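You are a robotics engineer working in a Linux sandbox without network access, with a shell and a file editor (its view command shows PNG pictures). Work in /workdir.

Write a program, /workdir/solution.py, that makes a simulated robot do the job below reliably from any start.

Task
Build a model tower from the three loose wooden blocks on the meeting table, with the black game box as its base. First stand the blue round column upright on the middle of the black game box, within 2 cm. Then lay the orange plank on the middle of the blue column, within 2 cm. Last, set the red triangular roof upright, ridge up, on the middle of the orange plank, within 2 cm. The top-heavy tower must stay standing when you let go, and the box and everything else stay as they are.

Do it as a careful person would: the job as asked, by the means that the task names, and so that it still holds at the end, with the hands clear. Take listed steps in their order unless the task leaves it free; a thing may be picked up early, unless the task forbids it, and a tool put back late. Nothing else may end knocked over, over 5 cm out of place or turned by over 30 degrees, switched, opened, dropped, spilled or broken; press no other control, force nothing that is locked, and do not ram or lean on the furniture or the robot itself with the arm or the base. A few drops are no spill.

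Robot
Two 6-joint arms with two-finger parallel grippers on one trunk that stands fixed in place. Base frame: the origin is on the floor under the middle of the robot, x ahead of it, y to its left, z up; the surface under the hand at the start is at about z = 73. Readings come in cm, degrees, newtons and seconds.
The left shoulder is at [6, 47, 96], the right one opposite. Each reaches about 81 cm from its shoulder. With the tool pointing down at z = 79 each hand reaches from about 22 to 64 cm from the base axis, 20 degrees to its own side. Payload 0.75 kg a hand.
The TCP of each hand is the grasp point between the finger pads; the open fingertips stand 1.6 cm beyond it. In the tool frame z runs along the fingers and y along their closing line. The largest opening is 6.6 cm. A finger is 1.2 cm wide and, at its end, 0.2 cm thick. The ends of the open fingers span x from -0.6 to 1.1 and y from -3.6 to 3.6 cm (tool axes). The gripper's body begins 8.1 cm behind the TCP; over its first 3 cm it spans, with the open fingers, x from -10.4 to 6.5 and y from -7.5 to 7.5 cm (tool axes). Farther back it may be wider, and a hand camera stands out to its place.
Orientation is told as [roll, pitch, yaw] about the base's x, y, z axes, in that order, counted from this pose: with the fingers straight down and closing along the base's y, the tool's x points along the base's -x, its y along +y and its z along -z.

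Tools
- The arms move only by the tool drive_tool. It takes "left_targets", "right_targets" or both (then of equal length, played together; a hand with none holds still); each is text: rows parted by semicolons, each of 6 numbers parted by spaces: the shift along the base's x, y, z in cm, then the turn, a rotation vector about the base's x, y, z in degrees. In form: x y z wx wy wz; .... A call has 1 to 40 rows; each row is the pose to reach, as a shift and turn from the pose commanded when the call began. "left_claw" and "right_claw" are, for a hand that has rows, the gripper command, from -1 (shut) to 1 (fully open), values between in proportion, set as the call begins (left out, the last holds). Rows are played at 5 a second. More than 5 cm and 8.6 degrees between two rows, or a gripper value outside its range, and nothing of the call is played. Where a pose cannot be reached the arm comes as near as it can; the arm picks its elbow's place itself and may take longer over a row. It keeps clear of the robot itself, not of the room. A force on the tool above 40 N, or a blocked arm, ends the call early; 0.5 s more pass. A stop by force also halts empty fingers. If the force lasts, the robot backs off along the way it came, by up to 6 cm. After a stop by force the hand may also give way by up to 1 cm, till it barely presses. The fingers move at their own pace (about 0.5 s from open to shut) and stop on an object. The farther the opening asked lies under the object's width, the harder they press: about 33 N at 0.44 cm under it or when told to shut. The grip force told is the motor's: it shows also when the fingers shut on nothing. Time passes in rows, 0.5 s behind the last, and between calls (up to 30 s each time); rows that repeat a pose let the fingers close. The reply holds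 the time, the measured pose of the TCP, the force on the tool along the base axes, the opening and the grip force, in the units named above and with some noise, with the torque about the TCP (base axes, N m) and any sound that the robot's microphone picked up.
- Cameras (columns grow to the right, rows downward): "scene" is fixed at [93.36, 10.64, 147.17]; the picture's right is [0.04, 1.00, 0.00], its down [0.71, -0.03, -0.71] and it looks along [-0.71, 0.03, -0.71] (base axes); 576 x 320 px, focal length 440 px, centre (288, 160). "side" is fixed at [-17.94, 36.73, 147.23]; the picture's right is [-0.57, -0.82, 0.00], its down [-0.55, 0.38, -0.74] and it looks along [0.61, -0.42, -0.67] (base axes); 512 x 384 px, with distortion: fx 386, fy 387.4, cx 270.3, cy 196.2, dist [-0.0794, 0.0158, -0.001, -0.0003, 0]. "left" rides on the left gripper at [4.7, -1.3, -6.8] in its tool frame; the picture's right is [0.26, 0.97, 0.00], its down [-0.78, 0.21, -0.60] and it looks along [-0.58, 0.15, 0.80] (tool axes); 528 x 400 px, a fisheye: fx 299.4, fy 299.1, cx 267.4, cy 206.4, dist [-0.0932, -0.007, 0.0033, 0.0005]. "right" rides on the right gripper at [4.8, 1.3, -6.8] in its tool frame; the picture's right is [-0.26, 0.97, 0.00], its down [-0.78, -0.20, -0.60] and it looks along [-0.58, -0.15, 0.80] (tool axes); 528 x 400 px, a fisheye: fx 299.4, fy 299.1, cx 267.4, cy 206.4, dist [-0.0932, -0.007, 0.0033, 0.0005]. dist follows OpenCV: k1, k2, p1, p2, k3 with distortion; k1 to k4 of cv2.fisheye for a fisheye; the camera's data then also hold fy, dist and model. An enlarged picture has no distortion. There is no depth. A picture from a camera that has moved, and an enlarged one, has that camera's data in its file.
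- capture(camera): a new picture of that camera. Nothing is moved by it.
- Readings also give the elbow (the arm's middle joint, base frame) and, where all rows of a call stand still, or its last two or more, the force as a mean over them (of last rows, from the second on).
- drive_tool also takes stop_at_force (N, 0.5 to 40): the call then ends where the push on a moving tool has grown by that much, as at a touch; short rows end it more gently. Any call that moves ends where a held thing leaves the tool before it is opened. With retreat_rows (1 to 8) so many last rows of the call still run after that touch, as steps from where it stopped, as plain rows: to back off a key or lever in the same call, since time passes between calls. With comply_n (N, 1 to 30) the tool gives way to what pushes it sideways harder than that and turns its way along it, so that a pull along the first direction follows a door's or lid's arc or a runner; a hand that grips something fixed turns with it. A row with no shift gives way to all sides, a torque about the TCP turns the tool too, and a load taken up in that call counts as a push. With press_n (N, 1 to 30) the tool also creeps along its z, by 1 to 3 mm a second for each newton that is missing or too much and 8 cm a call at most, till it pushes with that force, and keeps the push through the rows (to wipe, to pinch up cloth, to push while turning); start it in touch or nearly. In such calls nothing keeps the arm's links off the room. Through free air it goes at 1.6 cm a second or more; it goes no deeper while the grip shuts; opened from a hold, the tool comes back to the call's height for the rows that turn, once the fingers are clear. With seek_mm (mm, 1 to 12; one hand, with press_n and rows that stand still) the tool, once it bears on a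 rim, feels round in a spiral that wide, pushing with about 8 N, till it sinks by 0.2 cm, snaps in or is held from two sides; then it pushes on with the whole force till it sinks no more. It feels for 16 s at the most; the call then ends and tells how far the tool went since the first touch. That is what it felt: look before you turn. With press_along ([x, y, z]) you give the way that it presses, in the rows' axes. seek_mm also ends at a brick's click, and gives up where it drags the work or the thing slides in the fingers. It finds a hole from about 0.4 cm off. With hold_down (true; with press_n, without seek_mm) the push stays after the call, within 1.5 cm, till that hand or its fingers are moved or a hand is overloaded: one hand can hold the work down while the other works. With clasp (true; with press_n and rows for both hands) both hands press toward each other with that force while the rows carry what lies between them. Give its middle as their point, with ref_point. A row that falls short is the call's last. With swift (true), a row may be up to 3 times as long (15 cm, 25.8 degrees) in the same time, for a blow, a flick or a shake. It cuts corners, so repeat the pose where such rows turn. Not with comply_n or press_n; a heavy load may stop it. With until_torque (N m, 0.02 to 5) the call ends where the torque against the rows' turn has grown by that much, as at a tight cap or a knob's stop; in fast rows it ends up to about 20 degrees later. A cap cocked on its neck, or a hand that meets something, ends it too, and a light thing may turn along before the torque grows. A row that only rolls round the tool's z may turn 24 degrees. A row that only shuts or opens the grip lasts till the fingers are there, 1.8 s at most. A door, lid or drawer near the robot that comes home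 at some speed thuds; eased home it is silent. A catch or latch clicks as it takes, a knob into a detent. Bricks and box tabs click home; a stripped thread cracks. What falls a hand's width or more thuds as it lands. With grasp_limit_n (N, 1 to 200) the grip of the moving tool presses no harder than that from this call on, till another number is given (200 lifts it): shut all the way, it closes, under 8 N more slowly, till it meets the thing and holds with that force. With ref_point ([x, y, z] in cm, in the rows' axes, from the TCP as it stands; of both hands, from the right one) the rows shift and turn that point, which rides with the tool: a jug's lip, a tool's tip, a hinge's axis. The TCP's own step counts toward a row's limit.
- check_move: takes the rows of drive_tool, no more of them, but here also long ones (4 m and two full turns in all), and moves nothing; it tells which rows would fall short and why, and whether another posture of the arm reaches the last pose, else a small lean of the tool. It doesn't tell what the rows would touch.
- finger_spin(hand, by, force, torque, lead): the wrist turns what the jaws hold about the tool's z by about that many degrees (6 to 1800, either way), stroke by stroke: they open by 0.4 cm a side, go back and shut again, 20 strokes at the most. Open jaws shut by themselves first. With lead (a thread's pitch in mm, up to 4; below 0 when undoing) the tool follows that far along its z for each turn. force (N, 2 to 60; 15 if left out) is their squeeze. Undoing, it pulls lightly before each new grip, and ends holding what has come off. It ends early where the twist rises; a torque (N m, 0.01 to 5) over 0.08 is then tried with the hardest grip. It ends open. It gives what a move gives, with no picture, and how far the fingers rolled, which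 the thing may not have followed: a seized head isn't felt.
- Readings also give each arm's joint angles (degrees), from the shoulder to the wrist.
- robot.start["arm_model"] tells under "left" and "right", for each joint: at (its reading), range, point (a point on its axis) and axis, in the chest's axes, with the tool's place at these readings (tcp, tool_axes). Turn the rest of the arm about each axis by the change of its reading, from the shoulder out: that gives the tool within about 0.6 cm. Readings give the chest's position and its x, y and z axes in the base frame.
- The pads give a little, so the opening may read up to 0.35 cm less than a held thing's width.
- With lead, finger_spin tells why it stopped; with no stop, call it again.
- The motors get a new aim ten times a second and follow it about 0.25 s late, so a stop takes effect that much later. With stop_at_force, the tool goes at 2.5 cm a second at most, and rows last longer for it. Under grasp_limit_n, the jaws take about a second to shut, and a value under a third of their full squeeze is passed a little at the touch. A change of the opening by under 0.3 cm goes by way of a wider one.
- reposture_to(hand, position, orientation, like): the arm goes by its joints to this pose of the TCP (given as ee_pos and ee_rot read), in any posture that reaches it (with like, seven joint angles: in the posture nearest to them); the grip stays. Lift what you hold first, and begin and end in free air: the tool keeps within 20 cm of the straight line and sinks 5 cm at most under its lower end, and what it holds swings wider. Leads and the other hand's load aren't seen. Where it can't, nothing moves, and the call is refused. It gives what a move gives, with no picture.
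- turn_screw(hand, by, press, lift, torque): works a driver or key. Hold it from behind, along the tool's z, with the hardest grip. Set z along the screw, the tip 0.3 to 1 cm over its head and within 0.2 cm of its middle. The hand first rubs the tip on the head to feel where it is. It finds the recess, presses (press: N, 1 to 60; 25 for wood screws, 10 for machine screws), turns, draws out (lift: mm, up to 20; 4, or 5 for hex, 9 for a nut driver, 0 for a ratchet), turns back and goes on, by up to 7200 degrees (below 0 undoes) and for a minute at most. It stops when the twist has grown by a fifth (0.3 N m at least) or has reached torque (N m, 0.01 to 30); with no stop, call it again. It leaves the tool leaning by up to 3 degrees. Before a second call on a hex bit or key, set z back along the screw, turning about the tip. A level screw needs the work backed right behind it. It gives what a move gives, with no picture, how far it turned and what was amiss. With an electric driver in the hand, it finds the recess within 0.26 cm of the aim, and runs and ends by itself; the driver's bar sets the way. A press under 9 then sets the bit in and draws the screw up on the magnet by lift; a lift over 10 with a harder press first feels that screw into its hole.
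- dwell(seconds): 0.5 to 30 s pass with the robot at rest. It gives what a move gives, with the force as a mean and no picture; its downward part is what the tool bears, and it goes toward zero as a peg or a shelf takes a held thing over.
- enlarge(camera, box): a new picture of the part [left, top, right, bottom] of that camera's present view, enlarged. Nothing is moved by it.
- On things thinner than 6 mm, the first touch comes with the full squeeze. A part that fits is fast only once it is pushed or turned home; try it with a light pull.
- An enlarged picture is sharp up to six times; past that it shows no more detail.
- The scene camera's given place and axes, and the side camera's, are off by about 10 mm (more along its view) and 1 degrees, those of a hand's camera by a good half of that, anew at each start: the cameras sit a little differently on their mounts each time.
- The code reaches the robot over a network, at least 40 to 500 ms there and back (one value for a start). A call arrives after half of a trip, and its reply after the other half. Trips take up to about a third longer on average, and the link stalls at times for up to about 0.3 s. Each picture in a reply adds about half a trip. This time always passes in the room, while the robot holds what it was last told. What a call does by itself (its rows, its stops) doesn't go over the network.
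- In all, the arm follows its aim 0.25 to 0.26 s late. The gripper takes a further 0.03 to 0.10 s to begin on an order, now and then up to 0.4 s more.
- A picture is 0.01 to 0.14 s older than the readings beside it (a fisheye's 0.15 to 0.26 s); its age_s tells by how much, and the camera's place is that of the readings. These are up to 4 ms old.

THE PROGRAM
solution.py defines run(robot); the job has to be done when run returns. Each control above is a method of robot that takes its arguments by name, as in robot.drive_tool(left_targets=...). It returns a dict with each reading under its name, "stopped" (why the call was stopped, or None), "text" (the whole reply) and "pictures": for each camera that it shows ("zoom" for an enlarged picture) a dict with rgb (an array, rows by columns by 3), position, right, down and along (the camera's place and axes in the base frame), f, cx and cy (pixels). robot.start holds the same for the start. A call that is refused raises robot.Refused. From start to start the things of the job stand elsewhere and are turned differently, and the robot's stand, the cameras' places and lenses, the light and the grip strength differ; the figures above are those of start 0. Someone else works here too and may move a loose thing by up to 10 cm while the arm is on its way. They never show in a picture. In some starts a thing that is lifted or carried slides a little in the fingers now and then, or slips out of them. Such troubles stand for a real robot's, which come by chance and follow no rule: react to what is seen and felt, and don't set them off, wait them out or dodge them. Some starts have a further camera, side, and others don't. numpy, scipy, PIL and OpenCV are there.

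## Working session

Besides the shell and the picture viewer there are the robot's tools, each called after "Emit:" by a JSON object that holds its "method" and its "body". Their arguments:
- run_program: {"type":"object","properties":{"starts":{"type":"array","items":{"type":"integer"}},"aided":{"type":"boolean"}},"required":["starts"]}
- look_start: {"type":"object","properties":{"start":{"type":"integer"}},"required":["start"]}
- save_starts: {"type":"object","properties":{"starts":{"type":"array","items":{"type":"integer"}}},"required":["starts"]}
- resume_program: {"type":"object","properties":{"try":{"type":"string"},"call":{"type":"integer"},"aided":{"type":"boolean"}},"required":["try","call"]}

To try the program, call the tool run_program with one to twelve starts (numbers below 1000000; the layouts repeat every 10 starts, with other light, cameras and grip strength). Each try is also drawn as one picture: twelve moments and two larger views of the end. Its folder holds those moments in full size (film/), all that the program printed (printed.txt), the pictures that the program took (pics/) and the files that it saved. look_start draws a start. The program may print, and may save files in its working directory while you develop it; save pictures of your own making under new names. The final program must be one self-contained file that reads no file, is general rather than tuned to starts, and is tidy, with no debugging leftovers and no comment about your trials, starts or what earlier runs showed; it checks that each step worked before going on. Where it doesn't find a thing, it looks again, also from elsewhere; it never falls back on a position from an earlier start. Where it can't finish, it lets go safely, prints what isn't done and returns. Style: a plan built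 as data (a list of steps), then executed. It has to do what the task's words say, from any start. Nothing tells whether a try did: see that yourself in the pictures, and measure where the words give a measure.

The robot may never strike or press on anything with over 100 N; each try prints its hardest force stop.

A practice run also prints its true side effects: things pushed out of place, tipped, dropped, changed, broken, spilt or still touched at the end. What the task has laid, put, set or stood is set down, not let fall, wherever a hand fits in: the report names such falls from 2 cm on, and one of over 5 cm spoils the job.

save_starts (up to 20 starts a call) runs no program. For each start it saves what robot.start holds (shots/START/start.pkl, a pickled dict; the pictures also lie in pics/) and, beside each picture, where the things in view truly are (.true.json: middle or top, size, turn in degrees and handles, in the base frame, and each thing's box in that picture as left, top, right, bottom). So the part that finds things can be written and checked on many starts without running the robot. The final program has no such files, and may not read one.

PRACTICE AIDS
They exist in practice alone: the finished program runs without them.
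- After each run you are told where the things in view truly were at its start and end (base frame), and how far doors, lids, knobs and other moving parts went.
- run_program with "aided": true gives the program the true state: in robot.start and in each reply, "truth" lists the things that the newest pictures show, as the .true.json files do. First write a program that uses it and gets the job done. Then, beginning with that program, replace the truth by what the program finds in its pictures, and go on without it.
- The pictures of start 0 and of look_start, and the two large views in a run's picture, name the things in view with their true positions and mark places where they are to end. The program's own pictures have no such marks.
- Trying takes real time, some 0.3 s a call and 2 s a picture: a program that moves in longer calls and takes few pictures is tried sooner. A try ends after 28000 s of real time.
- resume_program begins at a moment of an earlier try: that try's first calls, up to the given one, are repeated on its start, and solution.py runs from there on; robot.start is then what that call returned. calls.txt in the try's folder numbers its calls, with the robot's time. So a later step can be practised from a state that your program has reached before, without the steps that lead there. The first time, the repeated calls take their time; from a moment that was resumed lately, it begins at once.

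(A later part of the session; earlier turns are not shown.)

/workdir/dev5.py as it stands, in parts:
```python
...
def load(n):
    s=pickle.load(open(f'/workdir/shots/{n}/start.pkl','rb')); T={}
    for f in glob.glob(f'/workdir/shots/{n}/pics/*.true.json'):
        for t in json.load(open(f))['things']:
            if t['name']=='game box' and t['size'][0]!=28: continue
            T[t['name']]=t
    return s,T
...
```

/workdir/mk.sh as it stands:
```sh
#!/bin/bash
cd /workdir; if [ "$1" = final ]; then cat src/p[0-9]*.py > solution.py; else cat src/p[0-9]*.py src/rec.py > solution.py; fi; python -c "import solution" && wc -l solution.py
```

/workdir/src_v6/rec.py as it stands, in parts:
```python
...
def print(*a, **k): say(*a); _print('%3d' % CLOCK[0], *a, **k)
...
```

View /workdir/runs/025_start112/film.png

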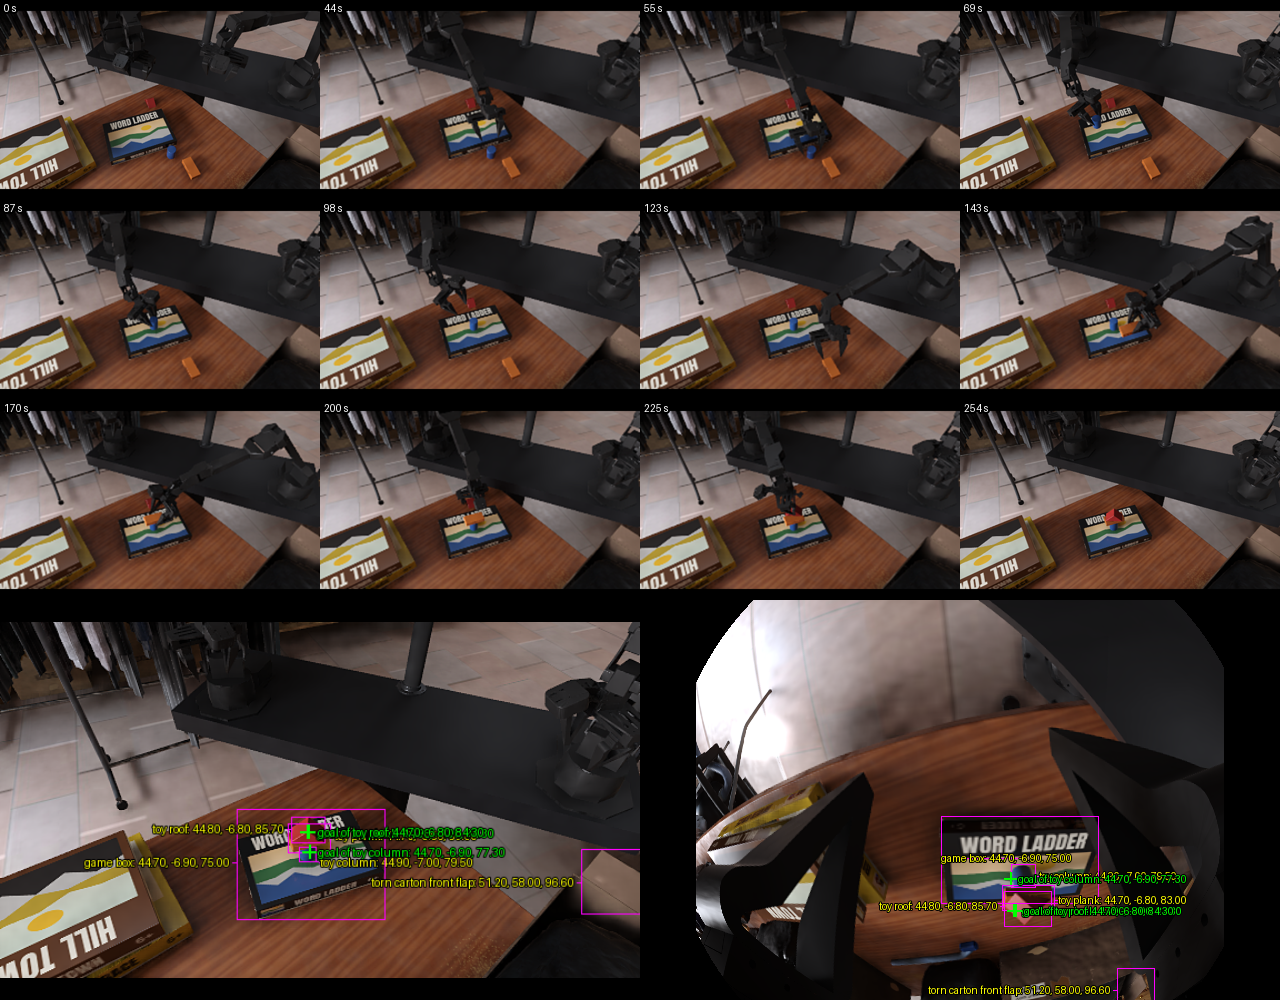

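View /workdir/runs/025_start113/film.png

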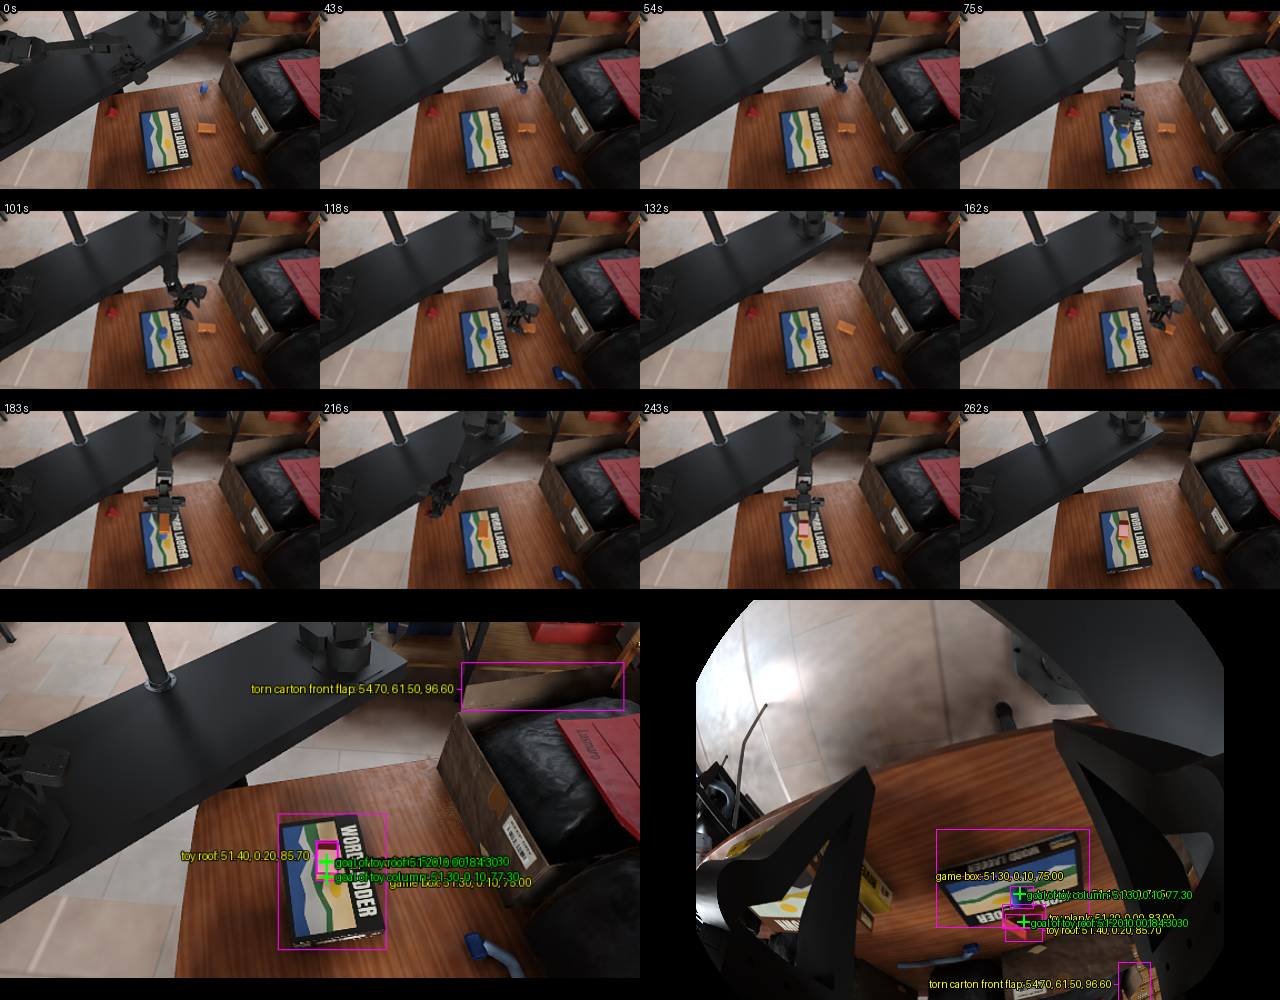

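```bash
cd /workdir; ls runs/025_start112 runs/025_start112/film; head -60 runs/025_start112/calls.txt | cut -c1-140
```

```text
runs/025_start112:
calls.txt
film
film.png
pics
printed.txt
solution.py

runs/025_start112/film:
00_0s.png
01_44s.png
02_55s.png
03_69s.png
04_87s.png
05_98s.png
06_123s.png
07_143s.png
08_170s.png
09_200s.png
10_225s.png
11_254s.png
1 33.1 s drive_tool
2 37.1 s drive_tool
3 38.4 s dwell
4 38.8 s capture
5 40.3 s drive_tool
6 41.3 s drive_tool
7 42.6 s drive_tool
8 43.6 s drive_tool
9 44.6 s drive_tool
10 45.9 s drive_tool
11 46.9 s drive_tool
12 47.9 s drive_tool
13 49.2 s dwell
14 49.6 s capture
15 50.9 s drive_tool
16 51.9 s drive_tool
17 52.9 s drive_tool
18 53.9 s drive_tool
19 55.2 s drive_tool
20 56.5 s dwell
21 56.8 s capture
22 59.2 s drive_tool
23 60.5 s dwell
24 60.8 s capture
25 66.9 s drive_tool
26 68.2 s dwell
27 68.5 s capture
28 69.2 s capture
29 69.7 s capture
30 73.4 s drive_tool
31 76.1 s drive_tool
32 77.5 s dwell
33 77.8 s capture
34 79.1 s drive_tool
35 80.2 s drive_tool
36 81.2 s drive_tool
37 82.4 s drive_tool
38 83.5 s drive_tool
39 84.8 s dwell
40 85.1 s capture
41 86.5 s drive_tool
42 87.6 s drive_tool
43 88.9 s dwell
44 89.2 s capture
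45 90.6 s drive_tool
46 91.6 s drive_tool
47 92.8 s drive_tool
48 94.7 s drive_tool
49 96.5 s drive_tool
50 97.8 s dwell
51 98.2 s capture
52 102.8 s drive_tool
53 103.1 s capture
54 103.6 s capture
55 105.1 s dwell
56 105.4 s capture
57 107.1 s dwell
58 107.4 s capture
59 116.4 s drive_tool
60 117.7 s dwell
```

Emit:
{"method": "run_program", "body": {"starts": [120,121,122,123,124,125,126,127,128,129]}}

```text
start 120: the program ran to its end; ended at 187 s after 147 calls; force stops 0; side effects: none; picture: runs/026_start120/film.png
truly, at the start (base frame, cm): toy column middle [42.4, 24.5, 75.5], turned 152.0 degrees; game box middle [44.4, 1.1, 75.0], turned 140.0 degrees; toy plank middle [49.8, 18.2, 74.0], turned -135.0 degrees; toy roof middle [26.0, -12.6, 74.7], turned -135.0 degrees; torn carton front flap middle [54.8, 61.5, 96.6], turned to 100.0 degrees (shut 0.0, open 130.0)
truly, at the end (base frame, cm): toy column middle [44.4, 1.0, 79.5], turned 170.0 degrees; game box middle [44.4, 1.1, 75.0], turned 140.0 degrees; toy plank middle [44.2, 1.1, 83.0], turned 129.0 degrees; toy roof middle [44.1, 1.1, 85.7], turned 78.0 degrees; torn carton front flap middle [54.8, 61.5, 96.6], turned to 100.0 degrees (shut 0.0, open 130.0)
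truly, parts that move: torn carton front flap turns from 0 (shut) to 130 (open) degrees: 100 at the start, 100 to 100 on the way, 100 at the end

start 121: the program ran to its end; ended at 222 s after 147 calls; force stops 0; side effects: none; picture: runs/026_start121/film.png
truly, at the start (base frame, cm): toy column middle [43.4, 6.8, 75.5], turned -172.0 degrees; game box middle [52.3, -6.1, 75.0], turned -135.0 degrees; toy plank middle [52.6, 17.1, 74.0], turned -135.0 degrees; toy roof middle [25.5, -14.7, 74.7], turned -135.0 degrees
truly, at the end (base frame, cm): toy column middle [52.3, -6.1, 79.5], turned -177.0 degrees; game box middle [52.3, -6.1, 75.0], turned -135.0 degrees; toy plank middle [52.3, -6.1, 83.0], turned 134.0 degrees; toy roof middle [52.5, -6.0, 85.7], turned 25.0 degrees; torn carton front flap middle [54.7, 61.5, 96.6], turned to 100.0 degrees (shut 0.0, open 130.0)
truly, parts that move: torn carton front flap turns from 0 (shut) to 130 (open) degrees: 100 at the start, 100 to 100 on the way, 100 at the end

start 122: the program ran to its end; ended at 316 s after 203 calls; force stops 0; side effects: none; picture: runs/026_start122/film.png
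truly, at the start (base frame, cm): toy column middle [52.5, 4.0, 75.5], turned -135.0 degrees; game box middle [49.5, -12.0, 75.0], turned 132.0 degrees; toy plank middle [55.2, 13.2, 74.0], turned -135.0 degrees; toy roof middle [28.8, -15.8, 74.7], turned -135.0 degrees
truly, at the end (base frame, cm): toy column middle [49.7, -12.0, 79.5], turned -113.0 degrees; game box middle [49.5, -12.0, 75.0], turned 132.0 degrees; toy plank middle [49.7, -11.9, 83.0], turned -120.0 degrees; toy roof middle [49.7, -11.9, 85.7], turned 71.0 degrees; torn carton front flap middle [51.2, 58.0, 96.6], turned to 100.0 degrees (shut 0.0, open 130.0)
truly, parts that move: torn carton front flap turns from 0 (shut) to 130 (open) degrees: 100 at the start, 100 to 100 on the way, 100 at the end

start 123: the program ran to its end; ended at 177 s after 152 calls; force stops 0; side effects: none; picture: runs/026_start123/film.png
truly, at the start (base frame, cm): toy column middle [43.9, 34.0, 75.5], turned 121.0 degrees; game box middle [51.3, 0.1, 75.0], turned -31.0 degrees; toy plank middle [59.9, 18.7, 74.0], turned -135.0 degrees; toy roof middle [25.0, -10.3, 74.7], turned -135.0 degrees; torn carton front flap middle [54.8, 61.5, 96.6], turned to 100.0 degrees (shut 0.0, open 130.0); bag of wetsuits middle [72.7, 52.0, 91.3], turned -118.0 degrees
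truly, at the end (base frame, cm): toy column middle [51.2, 0.3, 79.5], turned 28.0 degrees; game box middle [51.3, 0.1, 75.0], turned -31.0 degrees; toy plank middle [51.3, 0.3, 83.0], turned 140.0 degrees; toy roof middle [51.5, 0.4, 85.7], turned -39.0 degrees; torn carton front flap middle [54.8, 61.5, 96.6], turned to 100.0 degrees (shut 0.0, open 130.0)
truly, parts that move: torn carton front flap turns from 0 (shut) to 130 (open) degrees: 100 at the start, 100 to 100 on the way, 100 at the end

start 124: the program ran to its end; ended at 223 s after 166 calls; force stops 0; side effects: none; picture: runs/026_start124/film.png
truly, at the start (base frame, cm): toy column middle [46.4, 7.5, 75.5], turned 27.0 degrees; game box middle [42.2, -18.9, 75.0], turned 94.0 degrees; toy plank middle [67.3, -20.8, 74.0], turned 180.0 degrees; toy roof middle [24.4, -19.4, 74.7], turned 180.0 degrees
truly, at the end (base frame, cm): toy column middle [42.3, -18.9, 79.5], turned 81.0 degrees; game box middle [42.2, -18.9, 75.0], turned 94.0 degrees; toy plank middle [42.2, -18.7, 83.0], turned 144.0 degrees; toy roof middle [42.2, -18.8, 85.7], turned 144.0 degrees; game box middle [39.9, -66.8, 80.7], turned -81.0 degrees; game box middle [39.3, -64.3, 75.6], turned -77.0 degrees
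Trouble: the orange plank is not where it was seen.

start 125: the simulator could not run this start; take another

start 126: the program ran to its end; ended at 203 s after 158 calls; force stops 0; side effects: none; picture: runs/026_start126/film.png
truly, at the start (base frame, cm): toy column middle [50.3, 21.8, 75.5], turned 86.0 degrees; game box middle [51.8, -3.8, 75.0], turned -56.0 degrees; toy plank middle [63.6, 18.2, 74.0], turned -135.0 degrees; toy roof middle [29.0, -17.8, 74.7], turned -135.0 degrees; torn carton front flap middle [61.8, 54.5, 96.6], turned to 100.0 degrees (shut 0.0, open 130.0); bag of wetsuits middle [79.8, 44.9, 91.3], turned -118.0 degrees; torn carton middle [79.8, 44.9, 83.0], turned -118.0 degrees
truly, at the end (base frame, cm): toy column middle [51.9, -3.8, 79.5], turned 2.0 degrees; game box middle [51.8, -3.8, 75.0], turned -56.0 degrees; toy plank middle [51.9, -3.6, 83.0], turned 136.0 degrees; toy roof middle [52.2, -3.6, 85.7], turned 5.0 degrees; torn carton front flap middle [61.8, 54.5, 96.6], turned to 100.0 degrees (shut 0.0, open 130.0)
truly, parts that move: torn carton front flap turns from 0 (shut) to 130 (open) degrees: 100 at the start, 100 to 100 on the way, 100 at the end

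start 127: the program ran to its end; ended at 227 s after 169 calls; force stops 0; side effects: none; picture: runs/026_start127/film.png
truly, at the start (base frame, cm): toy column middle [50.3, 32.6, 75.5], turned 63.0 degrees; game box middle [51.8, 4.6, 75.0], turned 14.0 degrees; toy plank middle [42.6, 33.4, 74.0], turned -135.0 degrees; toy roof middle [21.5, -3.0, 74.7], turned -135.0 degrees; torn carton front flap middle [54.8, 61.5, 96.6], turned to 100.0 degrees (shut 0.0, open 130.0)
truly, at the end (base frame, cm): toy column middle [51.8, 4.6, 79.5], turned 21.0 degrees; game box middle [51.8, 4.6, 75.0], turned 14.0 degrees; toy plank middle [51.4, 4.5, 83.0], turned 155.0 degrees; toy roof middle [51.5, 4.5, 85.7], turned -25.0 degrees; torn carton front flap middle [54.8, 61.5, 96.6], turned to 100.0 degrees (shut 0.0, open 130.0)
truly, parts that move: torn carton front flap turns from 0 (shut) to 130 (open) degrees: 100 at the start, 100 to 100 on the way, 100 at the end
Trouble: the blue column is not where it was seen.

start 128: the program ran to its end; ended at 249 s after 149 calls; force stops 0; side effects: none; picture: runs/026_start128/film.png
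truly, at the start (base frame, cm): toy column middle [45.2, 5.9, 75.5], turned 13.0 degrees; game box middle [45.3, -14.7, 75.0], turned 72.0 degrees; toy plank middle [67.2, -14.5, 74.0], turned 180.0 degrees; toy roof middle [22.4, -20.9, 74.7], turned 180.0 degrees; game box middle [39.9, -56.8, 80.7], turned -81.0 degrees; game box middle [39.3, -54.3, 75.6], turned -77.0 degrees
truly, at the end (base frame, cm): toy column middle [45.3, -14.7, 79.5], turned 26.0 degrees; game box middle [45.3, -14.7, 75.0], turned 72.0 degrees; toy plank middle [45.4, -14.8, 83.0], turned -177.0 degrees; toy roof middle [45.6, -14.8, 85.7], turned 2.0 degrees; game box middle [39.9, -56.8, 80.7], turned -81.0 degrees; game box middle [39.3, -54.3, 75.6], turned -77.0 degrees

start 129: the program ran to its end; ended at 240 s after 186 calls; force stops 0; side effects: none; picture: runs/026_start129/film.png
truly, at the start (base frame, cm): toy column middle [39.6, 25.6, 75.5], turned 147.0 degrees; game box middle [41.3, -9.2, 75.0], turned -135.0 degrees; toy plank middle [47.7, 14.5, 74.0], turned -135.0 degrees; toy roof middle [29.8, -31.0, 74.7], turned -135.0 degrees; torn carton front flap middle [51.2, 50.9, 96.6], turned to 100.0 degrees (shut 0.0, open 130.0); bag of wetsuits middle [69.2, 41.4, 91.3], turned -118.0 degrees; torn carton middle [69.2, 41.4, 83.0], turned -118.0 degrees
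truly, at the end (base frame, cm): toy column middle [41.1, -8.8, 79.5], turned 38.0 degrees; game box middle [41.3, -9.2, 75.0], turned -135.0 degrees; toy plank middle [41.0, -8.9, 83.0], turned 124.0 degrees; toy roof middle [41.1, -9.1, 85.7], turned -57.0 degrees; torn carton front flap middle [51.2, 50.9, 96.6], turned to 100.0 degrees (shut 0.0, open 130.0)
truly, parts that move: torn carton front flap turns from 0 (shut) to 130 (open) degrees: 100 at the start, 100 to 100 on the way, 100 at the end
Trouble: the red roof is not where it was seen.
```

Emit:
{"method": "run_program", "body": {"starts": [130,131,132,133,134,135,136,137,138,139]}}

```text
start 130: the program ran to its end; ended at 416 s after 221 calls; force stops 0; side effects: none; picture: runs/027_start130/film.png
truly, at the start (base frame, cm): toy column middle [42.4, 24.5, 75.5], turned 152.0 degrees; game box middle [44.4, 1.1, 75.0], turned 140.0 degrees; toy plank middle [49.8, 18.2, 74.0], turned -135.0 degrees; toy roof middle [26.0, -12.6, 74.7], turned -135.0 degrees; torn carton front flap middle [54.8, 61.5, 96.6], turned to 100.0 degrees (shut 0.0, open 130.0); bag of wetsuits middle [72.7, 52.0, 91.3], turned -118.0 degrees
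truly, at the end (base frame, cm): toy column middle [44.7, 0.6, 79.5], turned 107.0 degrees; game box middle [44.4, 1.1, 75.0], turned 140.0 degrees; toy plank middle [45.0, 0.5, 83.0], turned -51.0 degrees; toy roof middle [44.7, 0.5, 85.7], turned 89.0 degrees; torn carton front flap middle [54.8, 61.5, 96.6], turned to 100.0 degrees (shut 0.0, open 130.0)
truly, parts that move: torn carton front flap turns from 0 (shut) to 130 (open) degrees: 100 at the start, 100 to 100 on the way, 100 at the end
Trouble: the orange plank is no longer between the fingers.
Trouble: the orange plank is no longer between the fingers.

start 131: the program ran to its end; ended at 197 s after 144 calls; force stops 0; side effects: none; picture: runs/027_start131/film.png
truly, at the start (base frame, cm): toy column middle [43.4, 6.8, 75.5], turned -172.0 degrees; game box middle [52.3, -6.1, 75.0], turned -135.0 degrees; toy plank middle [52.6, 17.1, 74.0], turned -135.0 degrees; toy roof middle [25.5, -14.7, 74.7], turned -135.0 degrees; torn carton front flap middle [54.7, 61.5, 96.6], turned to 100.0 degrees (shut 0.0, open 130.0)
truly, at the end (base frame, cm): toy column middle [52.4, -5.9, 79.5], turned -174.0 degrees; game box middle [52.3, -6.1, 75.0], turned -135.0 degrees; toy plank middle [52.3, -5.8, 83.0], turned 136.0 degrees; toy roof middle [52.3, -6.1, 85.7], turned 16.0 degrees; torn carton front flap middle [54.7, 61.5, 96.6], turned to 100.0 degrees (shut 0.0, open 130.0)
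truly, parts that move: torn carton front flap turns from 0 (shut) to 130 (open) degrees: 100 at the start, 100 to 100 on the way, 100 at the end

start 132: the program ran to its end; ended at 315 s after 193 calls; force stops 0; side effects: none; picture: runs/027_start132/film.png
truly, at the start (base frame, cm): toy column middle [52.5, 4.0, 75.5], turned -135.0 degrees; game box middle [49.5, -12.0, 75.0], turned 132.0 degrees; toy plank middle [55.2, 13.2, 74.0], turned -135.0 degrees; toy roof middle [28.8, -15.8, 74.7], turned -135.0 degrees
truly, at the end (base frame, cm): toy column middle [49.3, -12.3, 79.5], turned -103.0 degrees; game box middle [49.5, -12.0, 75.0], turned 132.0 degrees; toy plank middle [49.5, -12.3, 83.0], turned 81.0 degrees; toy roof middle [49.3, -12.3, 85.7], turned 81.0 degrees; torn carton front flap middle [51.2, 58.0, 96.6], turned to 100.0 degrees (shut 0.0, open 130.0)
truly, parts that move: torn carton front flap turns from 0 (shut) to 130 (open) degrees: 100 at the start, 100 to 100 on the way, 100 at the end

start 133: the program ran to its end; ended at 347 s after 225 calls; force stops 0; side effects: none; picture: runs/027_start133/film.png
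truly, at the start (base frame, cm): toy column middle [43.9, 34.0, 75.5], turned 121.0 degrees; game box middle [51.3, 0.2, 75.0], turned -31.0 degrees; toy plank middle [59.9, 18.7, 74.0], turned -135.0 degrees; toy roof middle [25.0, -10.2, 74.7], turned -135.0 degrees; torn carton front flap middle [54.7, 61.5, 96.6], turned to 100.0 degrees (shut 0.0, open 130.0); bag of wetsuits middle [72.7, 52.0, 91.3], turned -118.0 degrees; torn carton middle [72.7, 52.0, 83.0], turned -118.0 degrees
truly, at the end (base frame, cm): toy column middle [51.5, 0.0, 79.5], turned -2.0 degrees; game box middle [51.3, 0.1, 75.0], turned -31.0 degrees; toy plank middle [51.5, 0.1, 83.0], turned 129.0 degrees; toy roof middle [51.5, -0.1, 85.7], turned -71.0 degrees; torn carton front flap middle [54.7, 61.5, 96.6], turned to 100.0 degrees (shut 0.0, open 130.0)
truly, parts that move: torn carton front flap turns from 0 (shut) to 130 (open) degrees: 100 at the start, 100 to 100 on the way, 100 at the end
Trouble: the red roof could not be brought onto its place.
Trouble: the red roof could not be brought onto its place.
Trouble: the red roof could not be brought onto its place.

start 134: the program ran to its end; ended at 271 s after 169 calls; force stops 0; side effects: none; picture: runs/027_start134/film.png
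truly, at the start (base frame, cm): toy column middle [46.4, 7.5, 75.5], turned 27.0 degrees; game box middle [42.2, -18.9, 75.0], turned 94.0 degrees; toy plank middle [67.3, -20.8, 74.0], turned -180.0 degrees; toy roof middle [24.4, -19.4, 74.7], turned -180.0 degrees; game box middle [39.9, -66.8, 80.7], turned -81.0 degrees; game box middle [39.3, -64.3, 75.6], turned -77.0 degrees
truly, at the end (base frame, cm): toy column middle [42.3, -19.0, 79.5], turned -49.0 degrees; game box middle [42.2, -18.9, 75.0], turned 94.0 degrees; toy plank middle [42.2, -19.1, 83.0], turned -176.0 degrees; toy roof middle [42.2, -19.1, 85.7], turned 5.0 degrees; game box middle [39.9, -66.8, 80.7], turned -81.0 degrees; game box middle [39.3, -64.3, 75.6], turned -77.0 degrees
Trouble: the orange plank is not where it was seen.

start 135: the program ran to its end; ended at 255 s after 185 calls; force stops 0; side effects: none; picture: runs/027_start135/film.png
truly, at the start (base frame, cm): toy column middle [42.2, 23.0, 75.5], turned 50.0 degrees; game box middle [36.2, 6.5, 75.0], turned 127.0 degrees; toy plank middle [55.2, 18.5, 74.0], turned -135.0 degrees; toy roof middle [25.7, -17.3, 74.7], turned -135.0 degrees; torn carton front flap middle [51.2, 58.0, 96.6], turned to 100.0 degrees (shut 0.0, open 130.0); bag of wetsuits middle [69.2, 48.5, 91.3], turned -118.0 degrees; torn carton middle [69.2, 48.5, 83.0], turned -118.0 degrees; swim fin middle [81.3, 35.3, 108.4], turned -52.0 degrees; torn carton left flap middle [78.9, 66.8, 96.0], turned to 110.0 degrees (shut 0.0, open 130.0)
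truly, at the end (base frame, cm): toy column middle [36.2, 6.6, 79.5], turned 19.0 degrees; game box middle [36.2, 6.5, 75.0], turned 127.0 degrees; toy plank middle [36.2, 6.6, 83.0], turned 168.0 degrees; toy roof middle [36.4, 6.7, 85.7], turned 18.0 degrees; torn carton front flap middle [51.2, 58.0, 96.6], turned to 100.0 degrees (shut 0.0, open 130.0)
truly, parts that move: torn carton front flap turns from 0 (shut) to 130 (open) degrees: 100 at the start, 100 to 100 on the way, 100 at the end; torn carton left flap turns from 0 (shut) to 130 (open) degrees: 110 at the start, 110 to 110 on the way, 110 at the end
Trouble: the blue column is not where it was seen.

start 136: the program ran to its end; ended at 205 s after 141 calls; force stops 0; side effects: none; picture: runs/027_start136/film.png
truly, at the start (base frame, cm): toy column middle [50.3, 21.8, 75.5], turned 86.0 degrees; game box middle [51.8, -3.8, 75.0], turned -56.0 degrees; toy plank middle [63.6, 18.2, 74.0], turned -135.0 degrees; toy roof middle [29.0, -17.8, 74.7], turned -135.0 degrees; torn carton front flap middle [61.8, 54.5, 96.6], turned to 100.0 degrees (shut 0.0, open 130.0)
truly, at the end (base frame, cm): toy column middle [51.7, -3.7, 79.5], turned 7.0 degrees; game box middle [51.8, -3.8, 75.0], turned -56.0 degrees; toy plank middle [51.5, -3.7, 83.0], turned 133.0 degrees; toy roof middle [51.5, -3.7, 85.7], turned 13.0 degrees; torn carton front flap middle [61.8, 54.5, 96.6], turned to 100.0 degrees (shut 0.0, open 130.0)
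truly, parts that move: torn carton front flap turns from 0 (shut) to 130 (open) degrees: 100 at the start, 100 to 100 on the way, 100 at the end

start 137: the program ran to its end; ended at 34 s after 8 calls; force stops 0; side effects: none; picture: runs/027_start137/film.png
truly, at the start (base frame, cm): toy column middle [50.3, 32.6, 75.5], turned 63.0 degrees; game box middle [51.8, 4.6, 75.0], turned 14.0 degrees; toy plank middle [42.6, 33.4, 74.0], turned -135.0 degrees; toy roof middle [21.5, -3.0, 74.7], turned -135.0 degrees; torn carton front flap middle [54.8, 61.5, 96.6], turned to 100.0 degrees (shut 0.0, open 130.0); bag of wetsuits middle [72.7, 52.0, 91.3], turned -118.0 degrees; torn carton middle [72.7, 52.0, 83.0], turned -118.0 degrees
truly, at the end (base frame, cm): toy column middle [50.3, 32.6, 75.5], turned 63.0 degrees; game box middle [51.8, 4.6, 75.0], turned 14.0 degrees; toy plank middle [42.6, 33.4, 74.0], turned -135.0 degrees; toy roof middle [21.5, -3.0, 74.7], turned -135.0 degrees; torn carton front flap middle [54.8, 61.5, 96.6], turned to 100.0 degrees (shut 0.0, open 130.0)
truly, parts that move: torn carton front flap turns from 0 (shut) to 130 (open) degrees: 100 at the start, 100 to 100 on the way, 100 at the end
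Trouble: the right arm fell short of its path.
Trouble: a move was refused: row 1 steps farther than a row can; nothing moved.
Trouble: a move was refused: row 1 steps farther than a row can; nothing moved.
Trouble: a move was refused: row 1 steps farther than a row can; nothing moved.
Trouble: a move was refused: row 1 steps farther than a row can; nothing moved.
Trouble: a move was refused: row 1 steps farther than a row can; nothing moved.
Not done: stand the blue column on the middle of the black game box.
Not done: lay the orange plank on the middle of the blue column.
Not done: set the red roof, ridge up, on the middle of the orange plank.

start 138: the program ran to its end; ended at 248 s after 169 calls; force stops 0; side effects: none; picture: runs/027_start138/film.png
truly, at the start (base frame, cm): toy column middle [45.2, 5.9, 75.5], turned 13.0 degrees; game box middle [45.3, -14.7, 75.0], turned 72.0 degrees; toy plank middle [67.2, -14.5, 74.0], turned 180.0 degrees; toy roof middle [22.4, -20.9, 74.7], turned 180.0 degrees; game box middle [39.9, -56.8, 80.7], turned -81.0 degrees; game box middle [39.3, -54.3, 75.6], turned -77.0 degrees
truly, at the end (base frame, cm): toy column middle [45.2, -14.8, 79.5], turned 24.0 degrees; game box middle [45.3, -14.7, 75.0], turned 72.0 degrees; toy plank middle [45.3, -14.8, 83.0], turned 143.0 degrees; toy roof middle [45.2, -15.0, 85.7], turned 132.0 degrees; game box middle [39.9, -56.8, 80.7], turned -81.0 degrees; game box middle [39.3, -54.3, 75.6], turned -77.0 degrees
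Trouble: the red roof is not where it was seen.

start 139: the program ran to its end; ended at 307 s after 188 calls; force stops 0; side effects: none; picture: runs/027_start139/film.png
truly, at the start (base frame, cm): toy column middle [39.6, 25.6, 75.5], turned 147.0 degrees; game box middle [41.3, -9.2, 75.0], turned -135.0 degrees; toy plank middle [47.7, 14.5, 74.0], turned -135.0 degrees; toy roof middle [29.8, -31.0, 74.7], turned -135.0 degrees; torn carton front flap middle [51.2, 50.9, 96.6], turned to 100.0 degrees (shut 0.0, open 130.0); bag of wetsuits middle [69.2, 41.4, 91.3], turned -118.0 degrees; torn carton middle [69.2, 41.4, 83.0], turned -118.0 degrees
truly, at the end (base frame, cm): toy column middle [41.4, -9.1, 79.5], turned 88.0 degrees; game box middle [41.3, -9.2, 75.0], turned -135.0 degrees; toy plank middle [41.4, -9.3, 83.0], turned 125.0 degrees; toy roof middle [41.6, -9.2, 85.7], turned 124.0 degrees; torn carton front flap middle [51.2, 50.9, 96.6], turned to 100.0 degrees (shut 0.0, open 130.0)
truly, parts that move: torn carton front flap turns from 0 (shut) to 130 (open) degrees: 100 at the start, 100 to 100 on the way, 100 at the end
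Trouble: the blue column is not where it was seen.
```

Emit:
{"method": "save_starts", "body": {"starts": [137,133]}}

```text
shots/137: start.pkl, pics/000_scene.true.json, pics/000_right.true.json, pics/000_left.true.json, pics/000_side.true.json
shots/133: start.pkl, pics/000_scene.true.json, pics/000_right.true.json, pics/000_left.true.json, pics/000_side.true.json
```

View /workdir/runs/027_start137/film.png

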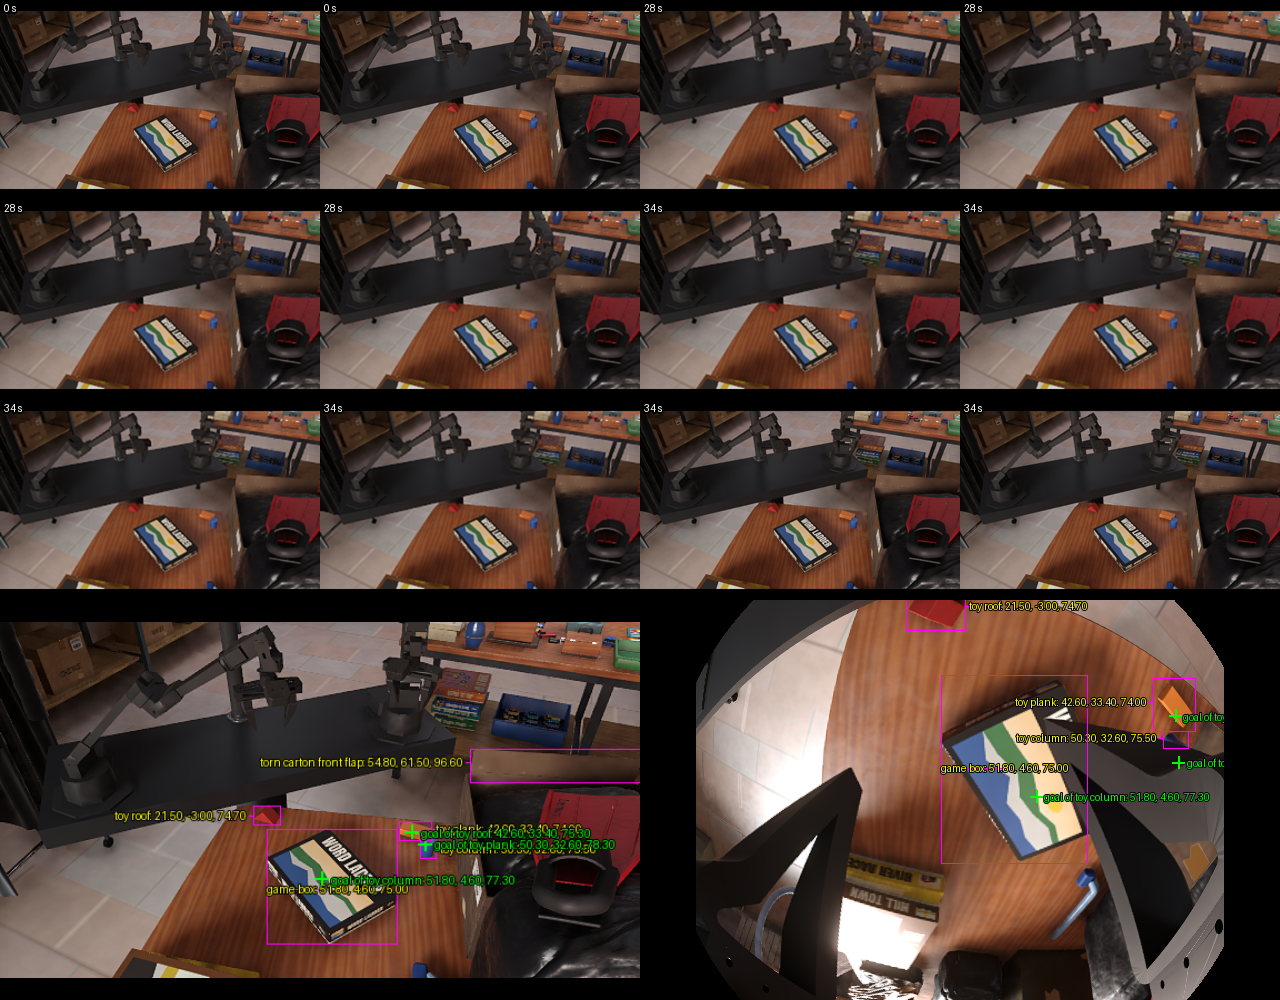

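```bash
cd /workdir; cat runs/027_start137/calls.txt; python - <<'E'
import pickle,glob,numpy as np
np.set_printoptions(precision=1,suppress=True,linewidth=200)
for f in sorted(glob.glob('shots/*/start.pkl'),key=lambda s:int(s.split('/')[1])):
    s=pickle.load(open(f,'rb'))
    print(f.split('/')[1], *[f"{np.array(s[k+'_ee_pos'])} {np.array(s[k+'_ee_rot'])} {np.array(s[k+'_joint angles'])}" for k in('right','left')])
E
```

```text
1 28.3 s drive_tool
2 31.2 s drive_tool
0 [35.4 -1.5 99.8] [-0.7  0.5  0.1] [ 57.2  44.2   0.   33.5   0.  103.2  57. ] [43.4 38.7 96.9] [ 0.2  0.6 -0.1] [12.6  7.1  0.  98.6 -0.1 75.  12.4]
1 [ 33.7 -10.7 103.2] [-0.5  0.4  0. ] [52.7 20.1  0.  67.8  0.  92.7 52.7] [39.3 24.1 96.5] [ 0.4  0.6 -0.1] [34.5 11.2  0.  93.9  0.  75.7 34.3]
2 [ 32.7 -13.5 105.5] [-0.6  0.4  0.1] [51.4 14.3  0.  72.1  0.  94.4 51.3] [ 33.7  10.9 101.4] [0.6 0.4 0.1] [52.5 19.7  0.  71.9  0.  89.1 52.5]
3 [ 28.6  -4.4 104.2] [-0.6  0.3  0.1] [62.1 26.6  0.  55.5  0.  98.5 61.9] [ 40.3  33.7 102.8] [0.2 0.6 0. ] [21.2  2.3  0.  93.3  0.1 85.1 21.1]
4 [ 34.6 -23.6 105.6] [-0.4  0.4  0. ] [39.4  2.3  0.  88.   0.  90.3 39.3] [ 28.7   4.3 104.7] [ 0.6  0.3 -0.1] [61.9 27.   0.  54.1  0.  99.7 61.8]
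5 [34.8 -6.2 98. ] [-0.7  0.5  0. ] [54.7 30.2  0.  61.7  0.  88.9 54.6] [38.9 33.9 96.1] [ 0.3  0.5 -0.1] [ 21.8   2.5   0.  106.3  -0.1  71.9  21.7]
6 [34.9 -5.6 96.8] [-0.7  0.5  0.1] [55.1 31.7  0.  61.4  0.  87.8 54.9] [ 45.8  34.5 102.4] [ 0.1  0.5 -0.1] [17.4 11.8  0.  81.6  0.1 87.1 17.3]
7 [28.7  3.5 92.8] [-0.9  0.4  0.2] [65.8 46.1  0.  43.4  0.1 91.4 65.6] [ 39.8  39.2 103.5] [ 0.2  0.5 -0.1] [13.1 -1.9  0.  97.  -0.1 85.5 13. ]
8 [ 42.5 -26.8  96.9] [-0.4  0.6  0.1] [29.  13.5  0.  89.8 -0.1 77.5 28.9] [ 33.6  11.3 101.6] [0.5 0.4 0. ] [52.4 19.   0.  72.7  0.  89.  52.3]
9 [ 33.8 -10.4 101. ] [-0.5  0.4  0.2] [52.7 20.8  0.  71.   0.1 89.  52.5] [37.9 24.2 98.2] [0.4 0.5 0. ] [35.6  8.3  0.  94.5  0.  78.  35.5]
10 [ 35.3  -2.7 102.2] [-0.7  0.4  0.1] [ 56.5  41.7   0.   33.3   0.  105.8  56.4] [47.  33.9 99.1] [ 0.3  0.8 -0.1] [17.8 15.3  0.  82.9 -0.1 82.7 17.7]
11 [ 33.6 -10.8  98.1] [-0.5  0.4  0.1] [52.6 20.3  0.  77.4  0.1 83.  52.5] [ 32.1  14.9 102.8] [ 0.6  0.5 -0.1] [50.9 11.3  0.  81.4  0.  88.  50.8]
12 [ 37.2 -19.1  98.8] [-0.5  0.6  0.1] [41.8 13.1  0.  86.8  0.  80.9 41.7] [ 32.8  13.5 105.6] [0.6 0.4 0. ] [51.4 14.3  0.  71.9  0.  94.5 51.3]
13 [28.6 -4.6 95.7] [-0.7  0.4  0.1] [62.  26.4  0.  72.4  0.  82.1 61.8] [38.  37.9 98.9] [0.1 0.5 0. ] [ 15.8  -3.1   0.  107.4   0.1  76.3  15.7]
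14 [ 34.2 -28.4 104.2] [-0.4  0.4  0.1] [33.5 -3.5  0.  97.6 -0.1 86.4 33.4] [33.9 10.3 98.8] [0.5 0.4 0. ] [52.7 21.3  0.  74.5  0.  84.8 52.7]
15 [ 28.3  -6.5 102.6] [-0.7  0.3  0. ] [61.2 21.3  0.  67.2  0.  92.2 61.2] [ 46.3  36.  101.8] [0.3 0.6 0. ] [15.3 12.1  0.  82.2 -0.1 86.4 15.2]
16 [34.8 -6.5 97.2] [-0.6  0.5  0. ] [54.6 29.7  0.  64.2  0.  87.  54.5] [44.1 32.9 99.4] [0.2 0.5 0. ] [20.3 10.3  0.  89.5  0.  80.8 20.2]
17 [28.9  0.7 92.9] [-0.8  0.4  0.1] [64.3 38.5  0.  57.1  0.  85.3 64.2] [34.5 36.5 98.2] [ 0.2  0.4 -0.2] [ 20.3  -7.9   0.  114.1  -0.1  74.3  20.1]
18 [ 46.1 -34.9  98. ] [-0.3  0.6  0. ] [16.9 13.3  0.  87.9 -0.1 79.5 16.8] [ 34.3   8.6 100.5] [ 0.6  0.4 -0.1] [53.5 24.7  0.  65.9  0.  90.1 53.4]
19 [ 27.6  -9.  105.7] [-0.7  0.3  0.1] [60.4 16.2  0.  68.9  0.  95.7 60.3] [39.  28.4 96. ] [ 0.4  0.6 -0.1] [ 29.5   7.    0.  100.7   0.   73.   29.4]
20 [34.4 -8.1 99.5] [-0.6  0.5  0.1] [53.8 25.9  0.  65.8  0.1 89.1 53.6] [44.  34.9 99. ] [ 0.2  0.7 -0.1] [17.6  9.3  0.  91.6  0.  79.9 17.5]
21 [ 33.4 -11.6 101.8] [-0.6  0.5  0. ] [52.2 18.3  0.  73.2  0.1 89.3 52.2] [42.  20.9 96.2] [0.5 0.6 0. ] [35.9 19.   0.  83.1  0.  78.7 35.8]
22 [ 38.1 -17.2  95.2] [-0.5  0.5  0.1] [42.9 18.1  0.  86.3  0.  76.4 42.8] [37.3 19.  97. ] [0.5 0.5 0.1] [41.9 14.   0.  88.8  0.  77.9 41.9]
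23 [ 28.9  -2.4 105.9] [-0.8  0.4  0.1] [ 62.8  33.5   0.   40.6   0.1 106.7  62.7] [38.8 38.2 95.7] [0.1 0.6 0. ] [ 14.9   0.1   0.  110.1   0.1  70.5  14.9]
24 [ 45.3 -26.3  96.1] [-0.4  0.6  0. ] [27.9 18.9  0.  83.4 -0.1 78.4 27.8] [ 33.8  10.9 102.8] [ 0.6  0.4 -0.1] [52.5 19.9  0.  69.   0.  91.8 52.4]
25 [ 28.8  -3.4 105.8] [-0.7  0.4  0.1] [ 62.4  30.4   0.   46.4   0.  104.1  62.2] [35.  33.2 96.6] [0.3 0.5 0. ] [ 25.5  -3.8   0.  112.7  -0.1  71.7  25.4]
26 [ 34.5  -7.8 100.2] [-0.7  0.3  0. ] [54.  26.5  0.  63.6 -0.1 90.7 54. ] [47.3 27.1 95.3] [ 0.2  0.6 -0.1] [25.8 21.9  0.  80.2  0.1 78.5 25.6]
27 [35.3 -2.3 97.1] [-0.7  0.4  0.1] [56.8 39.9  0.  46.4  0.  94.6 56.6] [37.7 43.9 95.9] [ 0.1  0.5 -0.1] [  5.7  -3.7   0.  114.2  -0.1  70.    5.6]
28 [ 36.3 -27.9  98.7] [-0.4  0.4  0.1] [ 32.2   1.8   0.  101.9  -0.1  76.9  32.1] [ 33.7  10.7 104.3] [ 0.6  0.4 -0.1] [52.6 20.3  0.  65.5  0.  95.  52.5]
29 [ 27.8  -8.4 105.6] [-0.7  0.3  0. ] [60.6 17.6  0.  67.1  0.  96.1 60.5] [40.1 27.8 97.9] [ 0.3  0.5 -0.1] [29.4  8.3  0.  95.1  0.  77.3 29.3]
30 [ 28.8  -3.3 105.4] [-0.6  0.3  0.1] [ 62.5  30.    0.   47.6   0.  103.   62.3] [44.2 33.  96.3] [ 0.3  0.7 -0.2] [20.2 12.   0.  93.1 -0.1 75.7 20. ]
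31 [ 39.7 -12.9  95.4] [-0.5  0.6  0.1] [45.3 26.3  0.  73.2  0.1 81.4 45.2] [ 32.3  14.4 101.1] [ 0.6  0.4 -0.1] [51.1 12.5  0.  83.   0.  85.2 51. ]
32 [ 36.8 -19.8 101.8] [-0.4  0.5  0.1] [41.4 10.9  0.  84.   0.  85.9 41.3] [ 33.8  10.7 102.2] [0.6 0.4 0. ] [52.6 20.2  0.  69.8  0.  90.8 52.5]
33 [28.9 -0.3 92.9] [-0.7  0.3  0.1] [63.9 36.2  0.  61.   0.  83.5 63.8] [ 33.5  36.2 103.3] [0.2 0.5 0. ] [ 21.4 -11.3   0.  107.6   0.   84.3  21.3]
34 [ 39.7 -25.6  96.7] [-0.4  0.4  0.2] [32.5 10.2  0.  94.9 -0.1 75.5 32.3] [34.8  6.6 97.5] [0.7 0.5 0. ] [54.5 29.4  0.  63.9  0.  87.5 54.4]
35 [35.3 -1.9 95.3] [-0.8  0.5  0.1] [57.  40.9  0.  48.2  0.  91.9 56.9] [35.1 33.  97.8] [0.3 0.5 0. ] [ 25.6  -4.1   0.  110.8  -0.1  73.8  25.6]
36 [ 33.5 -11.3  99.1] [-0.6  0.4  0. ] [52.3 19.3  0.  77.   0.  84.5 52.3] [ 37.2  19.1 101.3] [ 0.4  0.4 -0.1] [41.8 12.3  0.  82.9  0.  85.4 41.7]
37 [28.7  3.7 95.4] [-0.8  0.4  0.1] [65.9 46.9  0.  36.9  0.  97.1 65.7] [ 31.9  34.8 101.2] [ 0.3  0.4 -0.1] [ 25.4 -12.6   0.  113.   -0.1  80.1  25.2]
38 [ 36.8 -19.9 102.7] [-0.5  0.5  0. ] [41.3 10.5  0.  82.8  0.  87.4 41.2] [ 28.    7.5 105.1] [ 0.6  0.3 -0.2] [60.9 19.5  0.  65.1  0.  96.1 60.7]
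39 [ 28.5  -5.5 104.8] [-0.7  0.3  0.1] [61.6 24.3  0.  58.3  0.  98.1 61.4] [ 34.3  24.  105.4] [0.4 0.4 0. ] [39.1  1.3  0.  89.5  0.  89.8 39. ]
106 [ 28.3  -6.4 104.5] [-0.6  0.3 -0.1] [61.3 21.9  0.  62.7  0.  96.1 61.3] [ 42.4  25.6 100. ] [0.3 0.5 0. ] [30.4 13.3  0.  84.1  0.  83.3 30.3]
133 [35.3 -1.3 99.8] [-0.8  0.5  0.2] [ 57.3  44.7   0.   32.5   0.  103.7  57.1] [38.1 34.1 97.2] [0.2 0.6 0. ] [ 21.9   0.4   0.  106.8   0.1  73.5  21.8]
137 [ 29.   -0.9 105.9] [-0.8  0.4  0.2] [ 63.5  39.8   0.   29.4   0.  111.6  63.3] [40.4 40.2 97.7] [ 0.2  0.4 -0.1] [ 11.2   0.9   0.  105.1  -0.1  74.5  11.1]
```

```bash
cd /workdir; ./mk.sh
```

```text
1874 solution.py
```

Emit:
{"method": "run_program", "body": {"starts": [137,133], "aided": true}}

```text
start 137: the program ran to its end; ended at 31 s after 8 calls; force stops 0; side effects: none; picture: runs/029_start137/film.png
truly, at the start (base frame, cm): toy column middle [50.3, 32.6, 75.5], turned 63.0 degrees; game box middle [51.8, 4.6, 75.0], turned 14.0 degrees; toy plank middle [42.6, 33.4, 74.0], turned -135.0 degrees; toy roof middle [21.5, -3.0, 74.7], turned -135.0 degrees; torn carton front flap middle [54.8, 61.5, 96.6], turned to 100.0 degrees (shut 0.0, open 130.0); bag of wetsuits middle [72.7, 52.0, 91.3], turned -118.0 degrees; torn carton middle [72.7, 52.0, 83.0], turned -118.0 degrees
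truly, at the end (base frame, cm): toy column middle [50.3, 32.6, 75.5], turned 63.0 degrees; game box middle [51.8, 4.6, 75.0], turned 14.0 degrees; toy plank middle [42.6, 33.4, 74.0], turned -135.0 degrees; toy roof middle [21.5, -3.0, 74.7], turned -135.0 degrees; torn carton front flap middle [54.8, 61.5, 96.6], turned to 100.0 degrees (shut 0.0, open 130.0)
truly, parts that move: torn carton front flap turns from 0 (shut) to 130 (open) degrees: 100 at the start, 100 to 100 on the way, 100 at the end
  1 Trouble: the right arm fell short of its path.
  2 Trouble: a move was refused: row 1 steps farther than a row can; nothing moved.
  2 Trouble: a move was refused: row 1 steps farther than a row can; nothing moved.
  2 Trouble: a move was refused: row 1 steps farther than a row can; nothing moved.
  2 Trouble: a move was refused: row 1 steps farther than a row can; nothing moved.
  2 Trouble: a move was refused: row 1 steps farther than a row can; nothing moved.
  2 Not done: stand the blue column on the middle of the black game box.
  2 Not done: lay the orange plank on the middle of the blue column.
  2 Not done: set the red roof, ridge up, on the middle of the orange plank.

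start 133: the program ran to its end; ended at 389 s after 257 calls; force stops 0; side effects: none; picture: runs/029_start133/film.png
truly, at the start (base frame, cm): toy column middle [43.9, 34.0, 75.5], turned 121.0 degrees; game box middle [51.3, 0.2, 75.0], turned -31.0 degrees; toy plank middle [59.9, 18.7, 74.0], turned -135.0 degrees; toy roof middle [25.0, -10.2, 74.7], turned -135.0 degrees; torn carton front flap middle [54.7, 61.5, 96.6], turned to 100.0 degrees (shut 0.0, open 130.0); bag of wetsuits middle [72.7, 52.0, 91.3], turned -118.0 degrees; torn carton middle [72.7, 52.0, 83.0], turned -118.0 degrees
truly, at the end (base frame, cm): toy column middle [51.0, 0.4, 79.5], turned -3.0 degrees; game box middle [51.3, 0.2, 75.0], turned -31.0 degrees; toy plank middle [51.1, 0.3, 83.0], turned 99.0 degrees; toy roof middle [51.1, 0.1, 85.7], turned -71.0 degrees; torn carton front flap middle [54.7, 61.5, 96.6], turned to 100.0 degrees (shut 0.0, open 130.0)
truly, parts that move: torn carton front flap turns from 0 (shut) to 130 (open) degrees: 100 at the start, 100 to 100 on the way, 100 at the end
 73 Trouble: the orange plank could not be brought onto its place.
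 89 Trouble: the orange plank could not be brought onto its place.
 96 Trouble: the orange plank could not be brought onto its place.
165 Trouble: the orange plank could not be brought onto its place.
```

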